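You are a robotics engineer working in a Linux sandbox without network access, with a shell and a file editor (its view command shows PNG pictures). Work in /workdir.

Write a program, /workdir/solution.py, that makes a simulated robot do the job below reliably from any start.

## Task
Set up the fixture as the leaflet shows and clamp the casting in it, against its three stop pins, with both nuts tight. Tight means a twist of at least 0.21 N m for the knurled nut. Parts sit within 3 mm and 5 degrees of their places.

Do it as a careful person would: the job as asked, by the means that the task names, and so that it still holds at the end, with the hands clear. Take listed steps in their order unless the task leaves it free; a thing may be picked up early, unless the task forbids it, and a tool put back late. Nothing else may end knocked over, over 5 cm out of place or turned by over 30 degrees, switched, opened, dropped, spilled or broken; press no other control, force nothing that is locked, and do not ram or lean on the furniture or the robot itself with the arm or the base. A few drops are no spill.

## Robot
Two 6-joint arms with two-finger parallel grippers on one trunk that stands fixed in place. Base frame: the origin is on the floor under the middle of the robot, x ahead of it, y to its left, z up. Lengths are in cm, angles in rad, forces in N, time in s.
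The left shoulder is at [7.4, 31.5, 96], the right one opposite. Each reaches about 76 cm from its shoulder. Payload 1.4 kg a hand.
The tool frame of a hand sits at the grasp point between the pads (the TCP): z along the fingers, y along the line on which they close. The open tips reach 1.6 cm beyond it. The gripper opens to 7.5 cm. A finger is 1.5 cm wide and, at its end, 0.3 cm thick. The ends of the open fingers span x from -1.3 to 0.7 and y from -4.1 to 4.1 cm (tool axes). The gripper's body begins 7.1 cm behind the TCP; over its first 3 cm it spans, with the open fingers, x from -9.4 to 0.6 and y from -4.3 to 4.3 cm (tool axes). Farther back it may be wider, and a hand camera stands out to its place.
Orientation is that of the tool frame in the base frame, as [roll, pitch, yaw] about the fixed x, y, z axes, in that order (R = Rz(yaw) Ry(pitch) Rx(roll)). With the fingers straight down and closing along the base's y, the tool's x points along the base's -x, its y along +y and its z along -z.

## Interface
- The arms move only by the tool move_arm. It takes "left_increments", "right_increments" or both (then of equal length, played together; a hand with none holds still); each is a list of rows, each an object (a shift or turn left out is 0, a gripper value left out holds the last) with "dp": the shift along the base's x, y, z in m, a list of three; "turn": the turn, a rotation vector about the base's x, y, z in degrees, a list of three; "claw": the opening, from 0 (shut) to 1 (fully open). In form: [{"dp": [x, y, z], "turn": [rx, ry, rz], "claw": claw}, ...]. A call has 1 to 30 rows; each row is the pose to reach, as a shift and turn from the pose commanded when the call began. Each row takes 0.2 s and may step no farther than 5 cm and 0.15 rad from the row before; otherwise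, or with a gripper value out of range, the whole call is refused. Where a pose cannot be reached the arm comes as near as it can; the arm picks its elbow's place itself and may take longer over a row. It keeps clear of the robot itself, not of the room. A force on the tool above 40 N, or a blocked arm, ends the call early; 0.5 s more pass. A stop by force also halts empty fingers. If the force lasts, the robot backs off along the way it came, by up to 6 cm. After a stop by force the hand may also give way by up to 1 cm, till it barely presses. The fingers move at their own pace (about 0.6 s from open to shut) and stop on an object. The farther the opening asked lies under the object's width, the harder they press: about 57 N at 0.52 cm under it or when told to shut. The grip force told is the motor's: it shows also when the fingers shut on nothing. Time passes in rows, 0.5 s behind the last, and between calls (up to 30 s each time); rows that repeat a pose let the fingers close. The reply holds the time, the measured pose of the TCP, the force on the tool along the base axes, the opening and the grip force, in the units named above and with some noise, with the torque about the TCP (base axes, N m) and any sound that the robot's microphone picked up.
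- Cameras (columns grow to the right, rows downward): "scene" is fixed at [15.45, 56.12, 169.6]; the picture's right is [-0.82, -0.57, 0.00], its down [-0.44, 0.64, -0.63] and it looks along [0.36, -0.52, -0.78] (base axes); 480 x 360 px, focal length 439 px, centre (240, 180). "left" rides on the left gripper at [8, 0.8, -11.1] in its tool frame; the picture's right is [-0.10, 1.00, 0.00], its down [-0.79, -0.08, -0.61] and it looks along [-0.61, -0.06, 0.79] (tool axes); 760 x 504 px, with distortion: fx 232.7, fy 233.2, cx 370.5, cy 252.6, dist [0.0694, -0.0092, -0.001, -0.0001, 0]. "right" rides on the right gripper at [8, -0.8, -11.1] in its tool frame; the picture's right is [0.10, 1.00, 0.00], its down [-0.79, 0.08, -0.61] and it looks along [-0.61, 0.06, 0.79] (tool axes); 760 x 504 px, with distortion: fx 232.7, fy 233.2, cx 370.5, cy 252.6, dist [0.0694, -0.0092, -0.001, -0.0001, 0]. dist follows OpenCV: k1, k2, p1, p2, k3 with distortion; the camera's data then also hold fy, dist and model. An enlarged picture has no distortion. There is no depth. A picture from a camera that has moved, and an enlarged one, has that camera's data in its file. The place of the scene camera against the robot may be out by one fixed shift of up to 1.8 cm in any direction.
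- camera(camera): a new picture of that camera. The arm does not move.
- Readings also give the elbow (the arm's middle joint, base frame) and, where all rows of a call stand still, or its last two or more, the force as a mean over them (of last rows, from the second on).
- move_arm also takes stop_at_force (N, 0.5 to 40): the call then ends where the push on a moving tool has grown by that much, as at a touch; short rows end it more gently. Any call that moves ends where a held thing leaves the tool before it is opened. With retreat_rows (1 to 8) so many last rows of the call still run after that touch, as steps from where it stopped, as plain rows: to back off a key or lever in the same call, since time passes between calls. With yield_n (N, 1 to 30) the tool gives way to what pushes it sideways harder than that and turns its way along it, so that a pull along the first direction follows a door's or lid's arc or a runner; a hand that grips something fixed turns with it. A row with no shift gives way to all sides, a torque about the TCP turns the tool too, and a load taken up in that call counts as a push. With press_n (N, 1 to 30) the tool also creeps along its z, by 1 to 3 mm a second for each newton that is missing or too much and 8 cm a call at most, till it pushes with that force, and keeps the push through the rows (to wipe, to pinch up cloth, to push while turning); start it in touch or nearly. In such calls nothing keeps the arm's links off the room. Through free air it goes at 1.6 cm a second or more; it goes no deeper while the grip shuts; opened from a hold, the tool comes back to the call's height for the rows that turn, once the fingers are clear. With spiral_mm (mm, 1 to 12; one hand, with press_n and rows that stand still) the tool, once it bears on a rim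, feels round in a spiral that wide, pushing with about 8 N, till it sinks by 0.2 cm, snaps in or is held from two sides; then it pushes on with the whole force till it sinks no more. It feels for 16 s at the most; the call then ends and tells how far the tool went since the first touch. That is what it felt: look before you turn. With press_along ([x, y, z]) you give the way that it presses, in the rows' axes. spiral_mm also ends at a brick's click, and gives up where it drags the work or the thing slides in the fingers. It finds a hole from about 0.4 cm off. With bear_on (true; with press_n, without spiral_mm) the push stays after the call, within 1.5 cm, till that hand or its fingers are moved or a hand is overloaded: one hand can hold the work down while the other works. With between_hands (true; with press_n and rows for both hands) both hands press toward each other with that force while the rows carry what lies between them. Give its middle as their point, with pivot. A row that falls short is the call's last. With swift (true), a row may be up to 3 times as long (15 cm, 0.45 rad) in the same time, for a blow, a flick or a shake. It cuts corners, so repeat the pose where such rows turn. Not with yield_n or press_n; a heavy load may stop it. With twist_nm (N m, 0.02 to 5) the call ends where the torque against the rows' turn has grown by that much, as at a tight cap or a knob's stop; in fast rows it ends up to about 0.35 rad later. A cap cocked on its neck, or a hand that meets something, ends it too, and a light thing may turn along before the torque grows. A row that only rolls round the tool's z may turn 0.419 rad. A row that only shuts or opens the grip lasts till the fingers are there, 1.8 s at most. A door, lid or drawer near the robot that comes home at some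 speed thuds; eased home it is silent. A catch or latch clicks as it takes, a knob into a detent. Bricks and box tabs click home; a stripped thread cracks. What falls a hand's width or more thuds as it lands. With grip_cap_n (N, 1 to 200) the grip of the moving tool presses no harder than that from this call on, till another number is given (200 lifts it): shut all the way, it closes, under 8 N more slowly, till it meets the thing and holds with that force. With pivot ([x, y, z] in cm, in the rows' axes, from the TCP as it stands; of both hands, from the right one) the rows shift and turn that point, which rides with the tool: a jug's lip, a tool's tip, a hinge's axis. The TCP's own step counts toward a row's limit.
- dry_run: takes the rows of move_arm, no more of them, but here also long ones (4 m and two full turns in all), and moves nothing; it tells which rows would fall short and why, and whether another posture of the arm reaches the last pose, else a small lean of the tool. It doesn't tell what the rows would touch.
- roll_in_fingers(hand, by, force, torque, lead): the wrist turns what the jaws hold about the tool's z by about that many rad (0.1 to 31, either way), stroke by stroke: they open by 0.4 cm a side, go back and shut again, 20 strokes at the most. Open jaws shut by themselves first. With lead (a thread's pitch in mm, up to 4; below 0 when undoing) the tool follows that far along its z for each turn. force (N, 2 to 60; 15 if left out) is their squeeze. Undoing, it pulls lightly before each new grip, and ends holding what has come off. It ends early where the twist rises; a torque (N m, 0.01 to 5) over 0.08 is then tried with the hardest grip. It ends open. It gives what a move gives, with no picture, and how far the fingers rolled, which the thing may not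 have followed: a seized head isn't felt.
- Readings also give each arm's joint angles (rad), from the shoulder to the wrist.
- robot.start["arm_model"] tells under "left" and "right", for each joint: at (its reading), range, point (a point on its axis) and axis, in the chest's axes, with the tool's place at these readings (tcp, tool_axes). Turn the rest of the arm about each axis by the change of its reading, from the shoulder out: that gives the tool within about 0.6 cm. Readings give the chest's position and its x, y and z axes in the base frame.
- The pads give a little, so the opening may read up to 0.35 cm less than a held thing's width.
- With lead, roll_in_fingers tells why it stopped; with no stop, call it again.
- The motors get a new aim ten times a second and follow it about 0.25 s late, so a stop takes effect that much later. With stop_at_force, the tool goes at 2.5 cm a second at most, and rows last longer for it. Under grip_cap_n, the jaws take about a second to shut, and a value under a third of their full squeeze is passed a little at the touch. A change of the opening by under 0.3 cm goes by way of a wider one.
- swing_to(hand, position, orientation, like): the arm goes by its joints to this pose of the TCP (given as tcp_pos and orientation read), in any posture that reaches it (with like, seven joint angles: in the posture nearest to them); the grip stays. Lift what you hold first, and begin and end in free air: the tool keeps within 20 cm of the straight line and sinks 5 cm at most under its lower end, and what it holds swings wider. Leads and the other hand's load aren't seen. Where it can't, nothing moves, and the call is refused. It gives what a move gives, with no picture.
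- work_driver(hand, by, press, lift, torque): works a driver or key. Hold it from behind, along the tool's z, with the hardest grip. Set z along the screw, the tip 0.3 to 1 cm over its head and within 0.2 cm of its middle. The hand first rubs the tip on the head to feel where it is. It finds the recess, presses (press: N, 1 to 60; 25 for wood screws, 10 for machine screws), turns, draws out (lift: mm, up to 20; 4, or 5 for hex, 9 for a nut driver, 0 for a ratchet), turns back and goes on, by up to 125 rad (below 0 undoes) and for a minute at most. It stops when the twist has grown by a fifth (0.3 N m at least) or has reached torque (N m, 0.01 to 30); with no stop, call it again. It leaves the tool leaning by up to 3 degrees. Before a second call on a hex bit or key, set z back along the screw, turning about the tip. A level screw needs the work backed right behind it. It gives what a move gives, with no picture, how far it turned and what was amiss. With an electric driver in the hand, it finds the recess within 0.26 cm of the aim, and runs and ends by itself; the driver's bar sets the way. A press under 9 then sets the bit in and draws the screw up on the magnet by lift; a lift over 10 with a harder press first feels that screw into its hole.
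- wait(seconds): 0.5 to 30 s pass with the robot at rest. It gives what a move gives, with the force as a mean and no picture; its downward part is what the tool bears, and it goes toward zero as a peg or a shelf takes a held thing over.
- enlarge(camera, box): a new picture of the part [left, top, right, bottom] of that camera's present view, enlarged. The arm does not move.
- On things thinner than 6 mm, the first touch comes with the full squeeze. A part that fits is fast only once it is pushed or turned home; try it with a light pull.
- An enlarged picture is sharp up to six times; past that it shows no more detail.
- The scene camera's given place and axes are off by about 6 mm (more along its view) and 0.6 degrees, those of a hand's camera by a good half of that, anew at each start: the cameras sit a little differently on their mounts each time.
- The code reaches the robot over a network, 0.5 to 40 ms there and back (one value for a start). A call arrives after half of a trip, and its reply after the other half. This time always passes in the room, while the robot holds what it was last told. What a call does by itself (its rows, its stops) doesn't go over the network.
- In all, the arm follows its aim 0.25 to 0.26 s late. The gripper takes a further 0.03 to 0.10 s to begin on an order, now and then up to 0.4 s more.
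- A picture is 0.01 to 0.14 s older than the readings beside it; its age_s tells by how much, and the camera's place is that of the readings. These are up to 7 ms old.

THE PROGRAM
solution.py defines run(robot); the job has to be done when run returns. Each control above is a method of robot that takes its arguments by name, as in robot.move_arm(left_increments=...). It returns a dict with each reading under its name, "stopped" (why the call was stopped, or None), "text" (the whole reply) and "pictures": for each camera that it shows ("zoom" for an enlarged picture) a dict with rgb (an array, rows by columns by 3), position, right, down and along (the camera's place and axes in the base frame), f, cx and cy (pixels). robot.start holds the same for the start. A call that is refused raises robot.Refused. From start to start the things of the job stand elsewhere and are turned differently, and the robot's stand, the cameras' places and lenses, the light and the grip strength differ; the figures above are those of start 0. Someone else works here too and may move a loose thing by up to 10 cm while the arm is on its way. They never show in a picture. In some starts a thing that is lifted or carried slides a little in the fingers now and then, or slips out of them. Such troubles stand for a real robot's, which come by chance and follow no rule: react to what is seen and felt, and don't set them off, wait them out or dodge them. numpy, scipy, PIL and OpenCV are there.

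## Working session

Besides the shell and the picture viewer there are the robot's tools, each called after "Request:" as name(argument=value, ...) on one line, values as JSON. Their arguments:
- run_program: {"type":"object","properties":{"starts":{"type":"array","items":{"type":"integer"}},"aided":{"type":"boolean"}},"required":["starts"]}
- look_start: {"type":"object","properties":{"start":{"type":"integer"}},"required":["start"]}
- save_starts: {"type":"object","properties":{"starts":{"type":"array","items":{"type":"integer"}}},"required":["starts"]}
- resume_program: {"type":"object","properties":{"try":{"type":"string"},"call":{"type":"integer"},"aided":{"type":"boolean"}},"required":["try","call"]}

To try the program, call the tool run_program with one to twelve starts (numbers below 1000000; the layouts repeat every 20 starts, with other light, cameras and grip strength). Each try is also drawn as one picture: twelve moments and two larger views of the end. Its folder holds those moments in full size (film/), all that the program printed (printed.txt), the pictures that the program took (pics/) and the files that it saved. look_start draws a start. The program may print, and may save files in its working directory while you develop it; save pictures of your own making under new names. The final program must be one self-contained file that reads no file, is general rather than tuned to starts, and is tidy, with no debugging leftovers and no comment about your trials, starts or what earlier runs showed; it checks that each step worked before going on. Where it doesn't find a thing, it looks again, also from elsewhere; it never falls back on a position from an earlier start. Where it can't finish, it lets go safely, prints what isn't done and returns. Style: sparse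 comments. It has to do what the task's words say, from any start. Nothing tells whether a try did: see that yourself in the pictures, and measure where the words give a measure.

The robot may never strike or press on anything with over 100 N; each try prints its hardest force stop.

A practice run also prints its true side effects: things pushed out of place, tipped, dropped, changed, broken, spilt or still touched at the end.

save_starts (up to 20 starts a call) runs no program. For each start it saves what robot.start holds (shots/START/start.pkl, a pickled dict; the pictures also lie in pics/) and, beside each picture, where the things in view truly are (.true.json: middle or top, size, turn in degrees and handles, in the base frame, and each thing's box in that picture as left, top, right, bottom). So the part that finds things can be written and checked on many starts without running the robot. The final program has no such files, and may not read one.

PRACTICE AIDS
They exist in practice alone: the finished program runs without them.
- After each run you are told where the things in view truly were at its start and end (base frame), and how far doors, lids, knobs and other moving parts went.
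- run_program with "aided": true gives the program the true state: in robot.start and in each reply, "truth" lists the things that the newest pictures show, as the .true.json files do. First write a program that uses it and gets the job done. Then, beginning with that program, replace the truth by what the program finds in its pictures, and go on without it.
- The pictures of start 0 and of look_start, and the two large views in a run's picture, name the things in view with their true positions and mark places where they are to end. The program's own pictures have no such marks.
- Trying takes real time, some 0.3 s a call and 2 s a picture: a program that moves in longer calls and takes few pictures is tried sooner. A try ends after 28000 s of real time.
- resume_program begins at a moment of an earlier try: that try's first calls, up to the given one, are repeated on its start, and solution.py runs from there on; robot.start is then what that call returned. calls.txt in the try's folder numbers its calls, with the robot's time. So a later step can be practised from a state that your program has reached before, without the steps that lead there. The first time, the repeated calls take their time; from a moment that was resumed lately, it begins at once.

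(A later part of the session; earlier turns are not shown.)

```bash
cd /workdir && cmp solution.py dev/clean050.py && echo same && wc solution.py && ls runs | tail -12
```

```text
same
  2216  12840 108764 solution.py
047_start115
047_start116
048_start111
048_start116
049_start109
049_start111
050_start117
050_start118
050_start119
050_start120
050_start123
050_start130
```

Request:
run_program(starts=[121,125,128,133])

```text
start 121: the program ran to its end; ended at 1262 s after 717 calls; force stops 0; side effects: none; picture: runs/051_start121/film.png
truly, at the start (base frame, cm): rest pad middle [53.3, 31.7, 76.0], turned -90.0 degrees; rest pad middle [53.3, 22.7, 76.0], turned -90.0 degrees; rest pad middle [58.7, 27.2, 76.0], turned -90.0 degrees; stop pin middle [58.7, 31.7, 77.3], turned -90.0 degrees; stop pin middle [58.8, 18.3, 77.3], turned -90.0 degrees; stop pin middle [53.3, 18.3, 77.3], turned -90.0 degrees; heel post middle [53.3, 27.2, 77.1], turned -90.0 degrees; heel post middle [58.7, 22.8, 77.1], turned -90.0 degrees; master casting middle [51.5, -24.6, 76.3], turned -96.0 degrees; strap clamp middle [55.9, -38.0, 76.2], turned -96.0 degrees; thick washer middle [53.4, 39.5, 76.1], turned -90.0 degrees; strap clamp middle [56.4, -43.2, 76.2], turned -83.0 degrees; thick washer middle [58.6, 39.5, 76.1], turned -90.0 degrees; knurled nut middle [38.4, 16.5, 74.9], turned -114.0 degrees; knurled nut middle [45.2, 22.1, 74.9], turned -111.0 degrees
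truly, at the end (base frame, cm): rest pad middle [52.0, -6.0, 76.0], turned -128.0 degrees; rest pad middle [55.9, 3.5, 76.0], turned -78.0 degrees; rest pad middle [48.1, 3.5, 76.0], turned -102.0 degrees; stop pin middle [50.0, -9.3, 77.3], turned -134.0 degrees; stop pin middle [57.9, 7.2, 77.3], turned -124.0 degrees; stop pin middle [57.8, -5.5, 77.3], turned -124.0 degrees; heel post middle [61.8, 3.5, 77.1], turned -95.0 degrees; heel post middle [42.2, 3.5, 77.1], turned -101.0 degrees; master casting middle [52.2, -0.1, 79.7], turned -90.0 degrees; strap clamp middle [58.9, 3.4, 79.6], turned -87.0 degrees; thick washer middle [58.9, 3.4, 80.5], turned -125.0 degrees; strap clamp middle [45.1, 3.6, 79.6], turned 90.0 degrees; thick washer middle [45.2, 3.5, 80.5], turned -170.0 degrees; knurled nut middle [58.9, 3.5, 81.7], turned -177.0 degrees; knurled nut middle [45.1, 3.5, 81.7], turned -174.0 degrees
The casting is clamped against its stop pins, and both nuts are tight.

start 125: the program ran to its end; ended at 1237 s after 703 calls; force stops 0; side effects: none; picture: runs/051_start125/film.png
truly, at the start (base frame, cm): rest pad middle [53.3, 31.7, 76.0], turned -90.0 degrees; rest pad middle [53.3, 22.7, 76.0], turned -90.0 degrees; stop pin middle [58.7, 31.7, 77.3], turned -90.0 degrees; stop pin middle [58.8, 18.3, 77.3], turned -90.0 degrees; stop pin middle [53.3, 18.3, 77.3], turned -90.0 degrees; heel post middle [53.3, 27.2, 77.1], turned -90.0 degrees; heel post middle [58.7, 22.8, 77.1], turned -90.0 degrees; master casting middle [53.0, -24.9, 76.3], turned -93.0 degrees; strap clamp middle [55.6, -38.3, 76.2], turned -86.0 degrees; thick washer middle [53.4, 39.5, 76.1], turned -90.0 degrees; strap clamp middle [56.7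, -42.9, 76.2], turned -88.0 degrees; thick washer middle [60.5, 39.1, 75.1], turned -92.0 degrees; knurled nut middle [44.7, 25.3, 74.9], turned -64.0 degrees; knurled nut middle [46.5, 18.8, 74.9], turned -99.0 degrees
truly, at the end (base frame, cm): rest pad middle [52.0, -6.0, 76.0], turned -131.0 degrees; rest pad middle [55.9, 3.5, 76.0], turned -79.0 degrees; rest pad middle [48.1, 3.5, 76.0], turned -103.0 degrees; stop pin middle [50.0, -9.4, 77.3], turned -146.0 degrees; stop pin middle [57.9, 7.2, 77.3], turned -124.0 degrees; stop pin middle [57.8, -5.5, 77.3], turned -124.0 degrees; heel post middle [61.8, 3.5, 77.1], turned -96.0 degrees; heel post middle [42.2, 3.5, 77.1], turned -87.0 degrees; master casting middle [52.2, -0.2, 79.7], turned -90.0 degrees; strap clamp middle [59.0, 3.4, 79.6], turned -90.0 degrees; thick washer middle [58.9, 3.5, 80.5], turned -128.0 degrees; strap clamp middle [45.1, 3.6, 79.6], turned 90.0 degrees; thick washer middle [45.1, 3.6, 80.5], turned 177.0 degrees; knurled nut middle [58.9, 3.5, 81.7], turned -139.0 degrees; knurled nut middle [45.1, 3.5, 81.7], turned -164.0 degrees
The casting is clamped against its stop pins, and both nuts are tight.

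start 128: the program ran to its end; ended at 1187 s after 669 calls; force stops 0; side effects: none; picture: runs/051_start128/film.png
truly, at the start (base frame, cm): rest pad middle [53.3, 31.7, 76.0], turned -90.0 degrees; rest pad middle [53.3, 22.7, 76.0], turned -90.0 degrees; rest pad middle [58.7, 27.2, 76.0], turned -90.0 degrees; stop pin middle [58.7, 31.7, 77.3], turned -90.0 degrees; stop pin middle [58.8, 18.3, 77.3], turned -90.0 degrees; stop pin middle [53.3, 18.3, 77.3], turned -90.0 degrees; heel post middle [53.3, 27.2, 77.1], turned -90.0 degrees; heel post middle [58.7, 22.8, 77.1], turned -90.0 degrees; master casting middle [48.1, -25.2, 76.3], turned -84.0 degrees; strap clamp middle [55.2, -38.6, 76.2], turned -89.0 degrees; thick washer middle [53.4, 39.5, 76.1], turned -90.0 degrees; strap clamp middle [56.1, -44.1, 76.2], turned -82.0 degrees; thick washer middle [58.6, 39.5, 76.1], turned -90.0 degrees; knurled nut middle [37.8, 17.1, 74.9], turned -109.0 degrees; knurled nut middle [47.6, 18.4, 74.9], turned -96.0 degrees
truly, at the end (base frame, cm): rest pad middle [52.0, -6.0, 76.0], turned -130.0 degrees; rest pad middle [55.9, 3.5, 76.0], turned -79.0 degrees; rest pad middle [48.1, 3.5, 76.0], turned -103.0 degrees; stop pin middle [50.0, -9.3, 77.3], turned -136.0 degrees; stop pin middle [57.9, 7.2, 77.3], turned -124.0 degrees; stop pin middle [57.8, -5.5, 77.3], turned -98.0 degrees; heel post middle [61.8, 3.5, 77.1], turned -98.0 degrees; heel post middle [42.2, 3.5, 77.1], turned -87.0 degrees; master casting middle [52.1, -0.1, 79.7], turned -90.0 degrees; strap clamp middle [59.0, 3.5, 79.6], turned -90.0 degrees; thick washer middle [58.9, 3.4, 80.5], turned -129.0 degrees; strap clamp middle [45.1, 3.6, 79.6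], turned 90.0 degrees; thick washer middle [45.1, 3.5, 80.5], turned 179.0 degrees; knurled nut middle [58.9, 3.5, 81.7], turned -174.0 degrees; knurled nut middle [45.1, 3.5, 81.7], turned -155.0 degrees
The casting is clamped against its stop pins, and both nuts are tight.

start 133: the program ran to its end; ended at 1230 s after 673 calls; force stops 0; side effects: none; picture: runs/051_start133/film.png
truly, at the start (base frame, cm): rest pad middle [53.3, 31.7, 76.0], turned -90.0 degrees; rest pad middle [53.3, 22.7, 76.0], turned -90.0 degrees; rest pad middle [58.7, 27.2, 76.0], turned -90.0 degrees; stop pin middle [58.7, 31.7, 77.3], turned -90.0 degrees; stop pin middle [58.8, 18.3, 77.3], turned -90.0 degrees; stop pin middle [53.3, 18.3, 77.3], turned -90.0 degrees; heel post middle [53.3, 27.2, 77.1], turned -90.0 degrees; heel post middle [58.7, 22.8, 77.1], turned -90.0 degrees; master casting middle [47.3, -23.7, 76.3], turned -100.0 degrees; strap clamp middle [56.9, -38.6, 76.2], turned -96.0 degrees; thick washer middle [53.4, 39.5, 76.1], turned -90.0 degrees; strap clamp middle [55.4, -43.6, 76.2], turned -87.0 degrees; thick washer middle [58.6, 39.5, 76.1], turned -90.0 degrees; knurled nut middle [43.2, 28.0, 74.9], turned -75.0 degrees; knurled nut middle [39.0, 17.5, 74.9], turned -98.0 degrees
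truly, at the end (base frame, cm): rest pad middle [52.0, -6.0, 76.0], turned -130.0 degrees; rest pad middle [55.9, 3.5, 76.0], turned -79.0 degrees; rest pad middle [48.1, 3.5, 76.0], turned -104.0 degrees; stop pin middle [50.0, -9.3, 77.3], turned -133.0 degrees; stop pin middle [57.8, 7.2, 77.3], turned -120.0 degrees; stop pin middle [57.8, -5.5, 77.3], turned -124.0 degrees; heel post middle [61.8, 3.5, 77.1], turned -97.0 degrees; heel post middle [42.2, 3.5, 77.1], turned -88.0 degrees; master casting middle [52.1, -0.1, 79.7], turned -90.0 degrees; strap clamp middle [59.0, 3.5, 79.6], turned -90.0 degrees; thick washer middle [58.9, 3.5, 80.5], turned -128.0 degrees; strap clamp middle [45.1, 3.5, 79.6], turned 90.0 degrees; thick washer middle [45.1, 3.6, 80.5], turned 180.0 degrees; knurled nut middle [45.1, 3.5, 81.7], turned -153.0 degrees; knurled nut middle [58.9, 3.5, 81.7], turned -152.0 degrees
The casting is clamped against its stop pins, and both nuts are tight.
```

```bash
cd /workdir && for d in runs/050_* runs/051_*; do echo "== $d"; cat $d/printed.txt | head -20; grep -ciE "thud|left the tool|slid|slip|crack" $d/calls.txt; done; echo; head -5 runs/051_start121/calls.txt; grep -nE "open\(|\.save\(|imwrite|pickle|truth|np\.load|start [0-9]|run 0|trial" solution.py | head; grep -c "#" solution.py; grep -n "print(" solution.py
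```

```text
== runs/050_start117
The casting is clamped against its stop pins, and both nuts are tight.
0
== runs/050_start118
The casting is clamped against its stop pins, and both nuts are tight.
0
== runs/050_start119
The casting is clamped against its stop pins, and both nuts are tight.
0
== runs/050_start120
The casting is clamped against its stop pins, and both nuts are tight.
0
== runs/050_start123
The casting is clamped against its stop pins, and both nuts are tight.
0
== runs/050_start130
The casting is clamped against its stop pins, and both nuts are tight.
0
== runs/051_start121
The casting is clamped against its stop pins, and both nuts are tight.
0
== runs/051_start125
The casting is clamped against its stop pins, and both nuts are tight.
0
== runs/051_start128
The casting is clamped against its stop pins, and both nuts are tight.
0
== runs/051_start133
The casting is clamped against its stop pins, and both nuts are tight.
0

1 0.8 s swing_to
2 3.7 s move_arm
3 4.5 s swing_to
4 8.2 s move_arm
5 8.3 s enlarge
20
2189:                print(f'While freeing the hands: {trouble}.')
2201:                print(f'{name}: {trouble}.')
2214:        print('Not done: ' + ', '.join(step[0] for step in steps) + '.')
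2216:        print('The casting is clamped against its stop pins, and both nuts are tight.')
```

View /workdir/runs/051_start121/film.png

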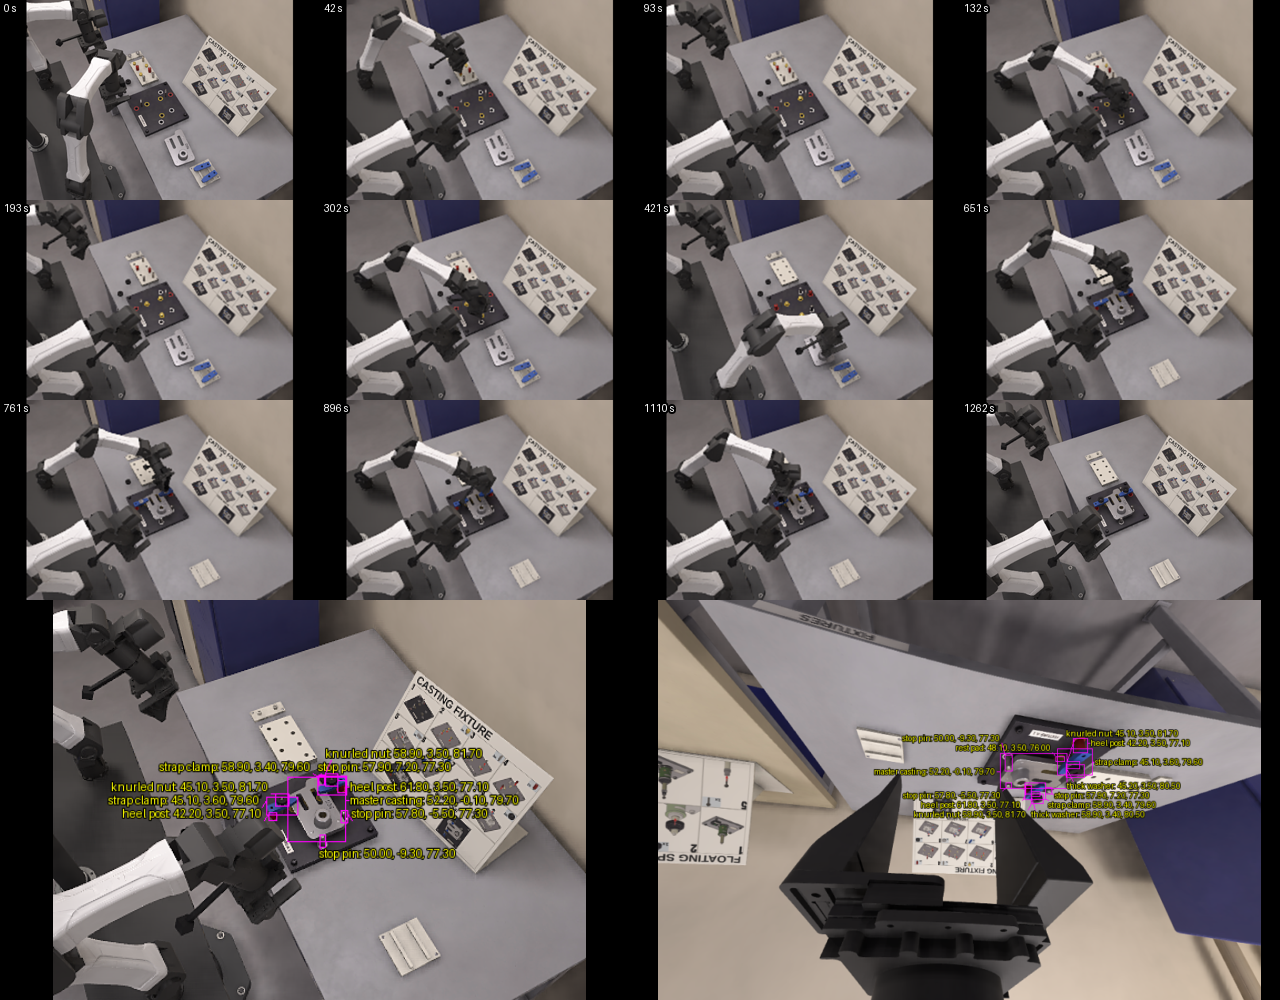

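```bash
cd /workdir && cmp solution.py dev/clean050.py && echo unchanged; grep -n "#" solution.py; grep -nE "^(import|from) " solution.py; sed -n 2165,2216p solution.py
```

```text
unchanged
104:# ---------------------------------------------------------------- shapes
288:# ---------------------------------------------------------------- pictures
524:# ---------------------------------------------------------------- the fixture and its parts
527:BENCH_TOP = Body([box((-18, -56, BENCH - 9), (26, 56, BENCH))], Pose())  # the part of it that is within reach
714:# ---------------------------------------------------------------- the hand
758:# ---------------------------------------------------------------- the arms
765:ELBOW_BENT = 0.72  # a straighter arm sways in a way that the readings do not show
852:        # Errors: six joint offsets, six sags, then the shift and turn of the base.
905:    # -- pictures
929:    # -- motion
1115:# ---------------------------------------------------------------- what is where
1367:# ---------------------------------------------------------------- picking and placing
1544:                # It stands on the rim, so its height is known, and with that its distance from the camera.
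1591:# ---------------------------------------------------------------- parts that have gone astray
1594:STAGE = vec(-9.0, -6.0, 0)  # a free spot of the plate that both hands reach
1833:            # The fingers' broad side still covers a hold when they stand a little off it.
1992:# ---------------------------------------------------------------- the job
2001:PUSHES = [(4, 4), (8, 6), (10, 6), (12, 8), (12, 12)]  # N
2002:TIGHTENING, PROOF = 0.55, 0.35  # N m
2044:        arm.base, arm.errors, arm.spread = unbent  # the arm bends as it pushes, and springs back
6:import functools
7:import itertools
9:import cv2
10:import numpy as np
11:from scipy.optimize import least_squares
12:from scipy.spatial import ConvexHull
13:from scipy.spatial.transform import Rotation
        if self.measure_nut(arm, nut, tilt) > 0.25:
            raise Trouble('the knurled nut is tight above its washer')
        arm.grip(NUT_CLEAR)
        arm.go(arm.pose.moved(3 * Z), 0.8)

    def steps(self):
        """The leaflet's steps in their order: what each does, and its arguments."""
        steps = [(f'finding the parts on the {arm.side}', self.prepare, arm) for arm in (self.right, self.left)]
        for kind in (PAD, PIN, POST):
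            steps += [(f'{kind.name} {number}', self.set_part, kind, Pose((x, y, 0)), SPIGOT)
                      for number, (x, y) in enumerate(HOLES[kind.name], 1)]
        steps.append(('casting', self.set_casting))
        studs = list(zip(('far', 'near'), STUDS))
        steps += [(f'{side} strap', self.set_strap, *stud) for side, stud in studs]
        steps += [(f'{side} washer', self.set_part, WASHER, Pose((*stud, WASHER_HEIGHT)), STUD_RIM - WASHER_HEIGHT)
                  for side, stud in studs]
        return steps + [(f'{side} knurled nut', self.set_nut, *stud) for side, stud in studs]

    def withdraw(self):
        for _ in range(3):
            try:
                self.free_hands()
                return
            except self.faults as trouble:
                print(f'While freeing the hands: {trouble}.')

    def persist(self, name, step, *arguments):
        """Tries a step till it has worked. A slip counts for less than other trouble."""
        patience, self.memory = 6, None
        while patience > 0:
            try:
                if self.scene_pose and not self.memory:
                    self.memorise()
                step(*arguments)
                return True
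            except self.faults as trouble:
                print(f'{name}: {trouble}.')
                patience -= 1 if isinstance(trouble, Lost) else 2
                self.withdraw()
        return False


def run(robot):
    job = Job(robot)
    steps = job.steps()
    while steps and job.persist(*steps[0]):
        steps.pop(0)
    job.withdraw()
    if steps:
        print('Not done: ' + ', '.join(step[0] for step in steps) + '.')
    else:
        print('The casting is clamped against its stop pins, and both nuts are tight.')
```

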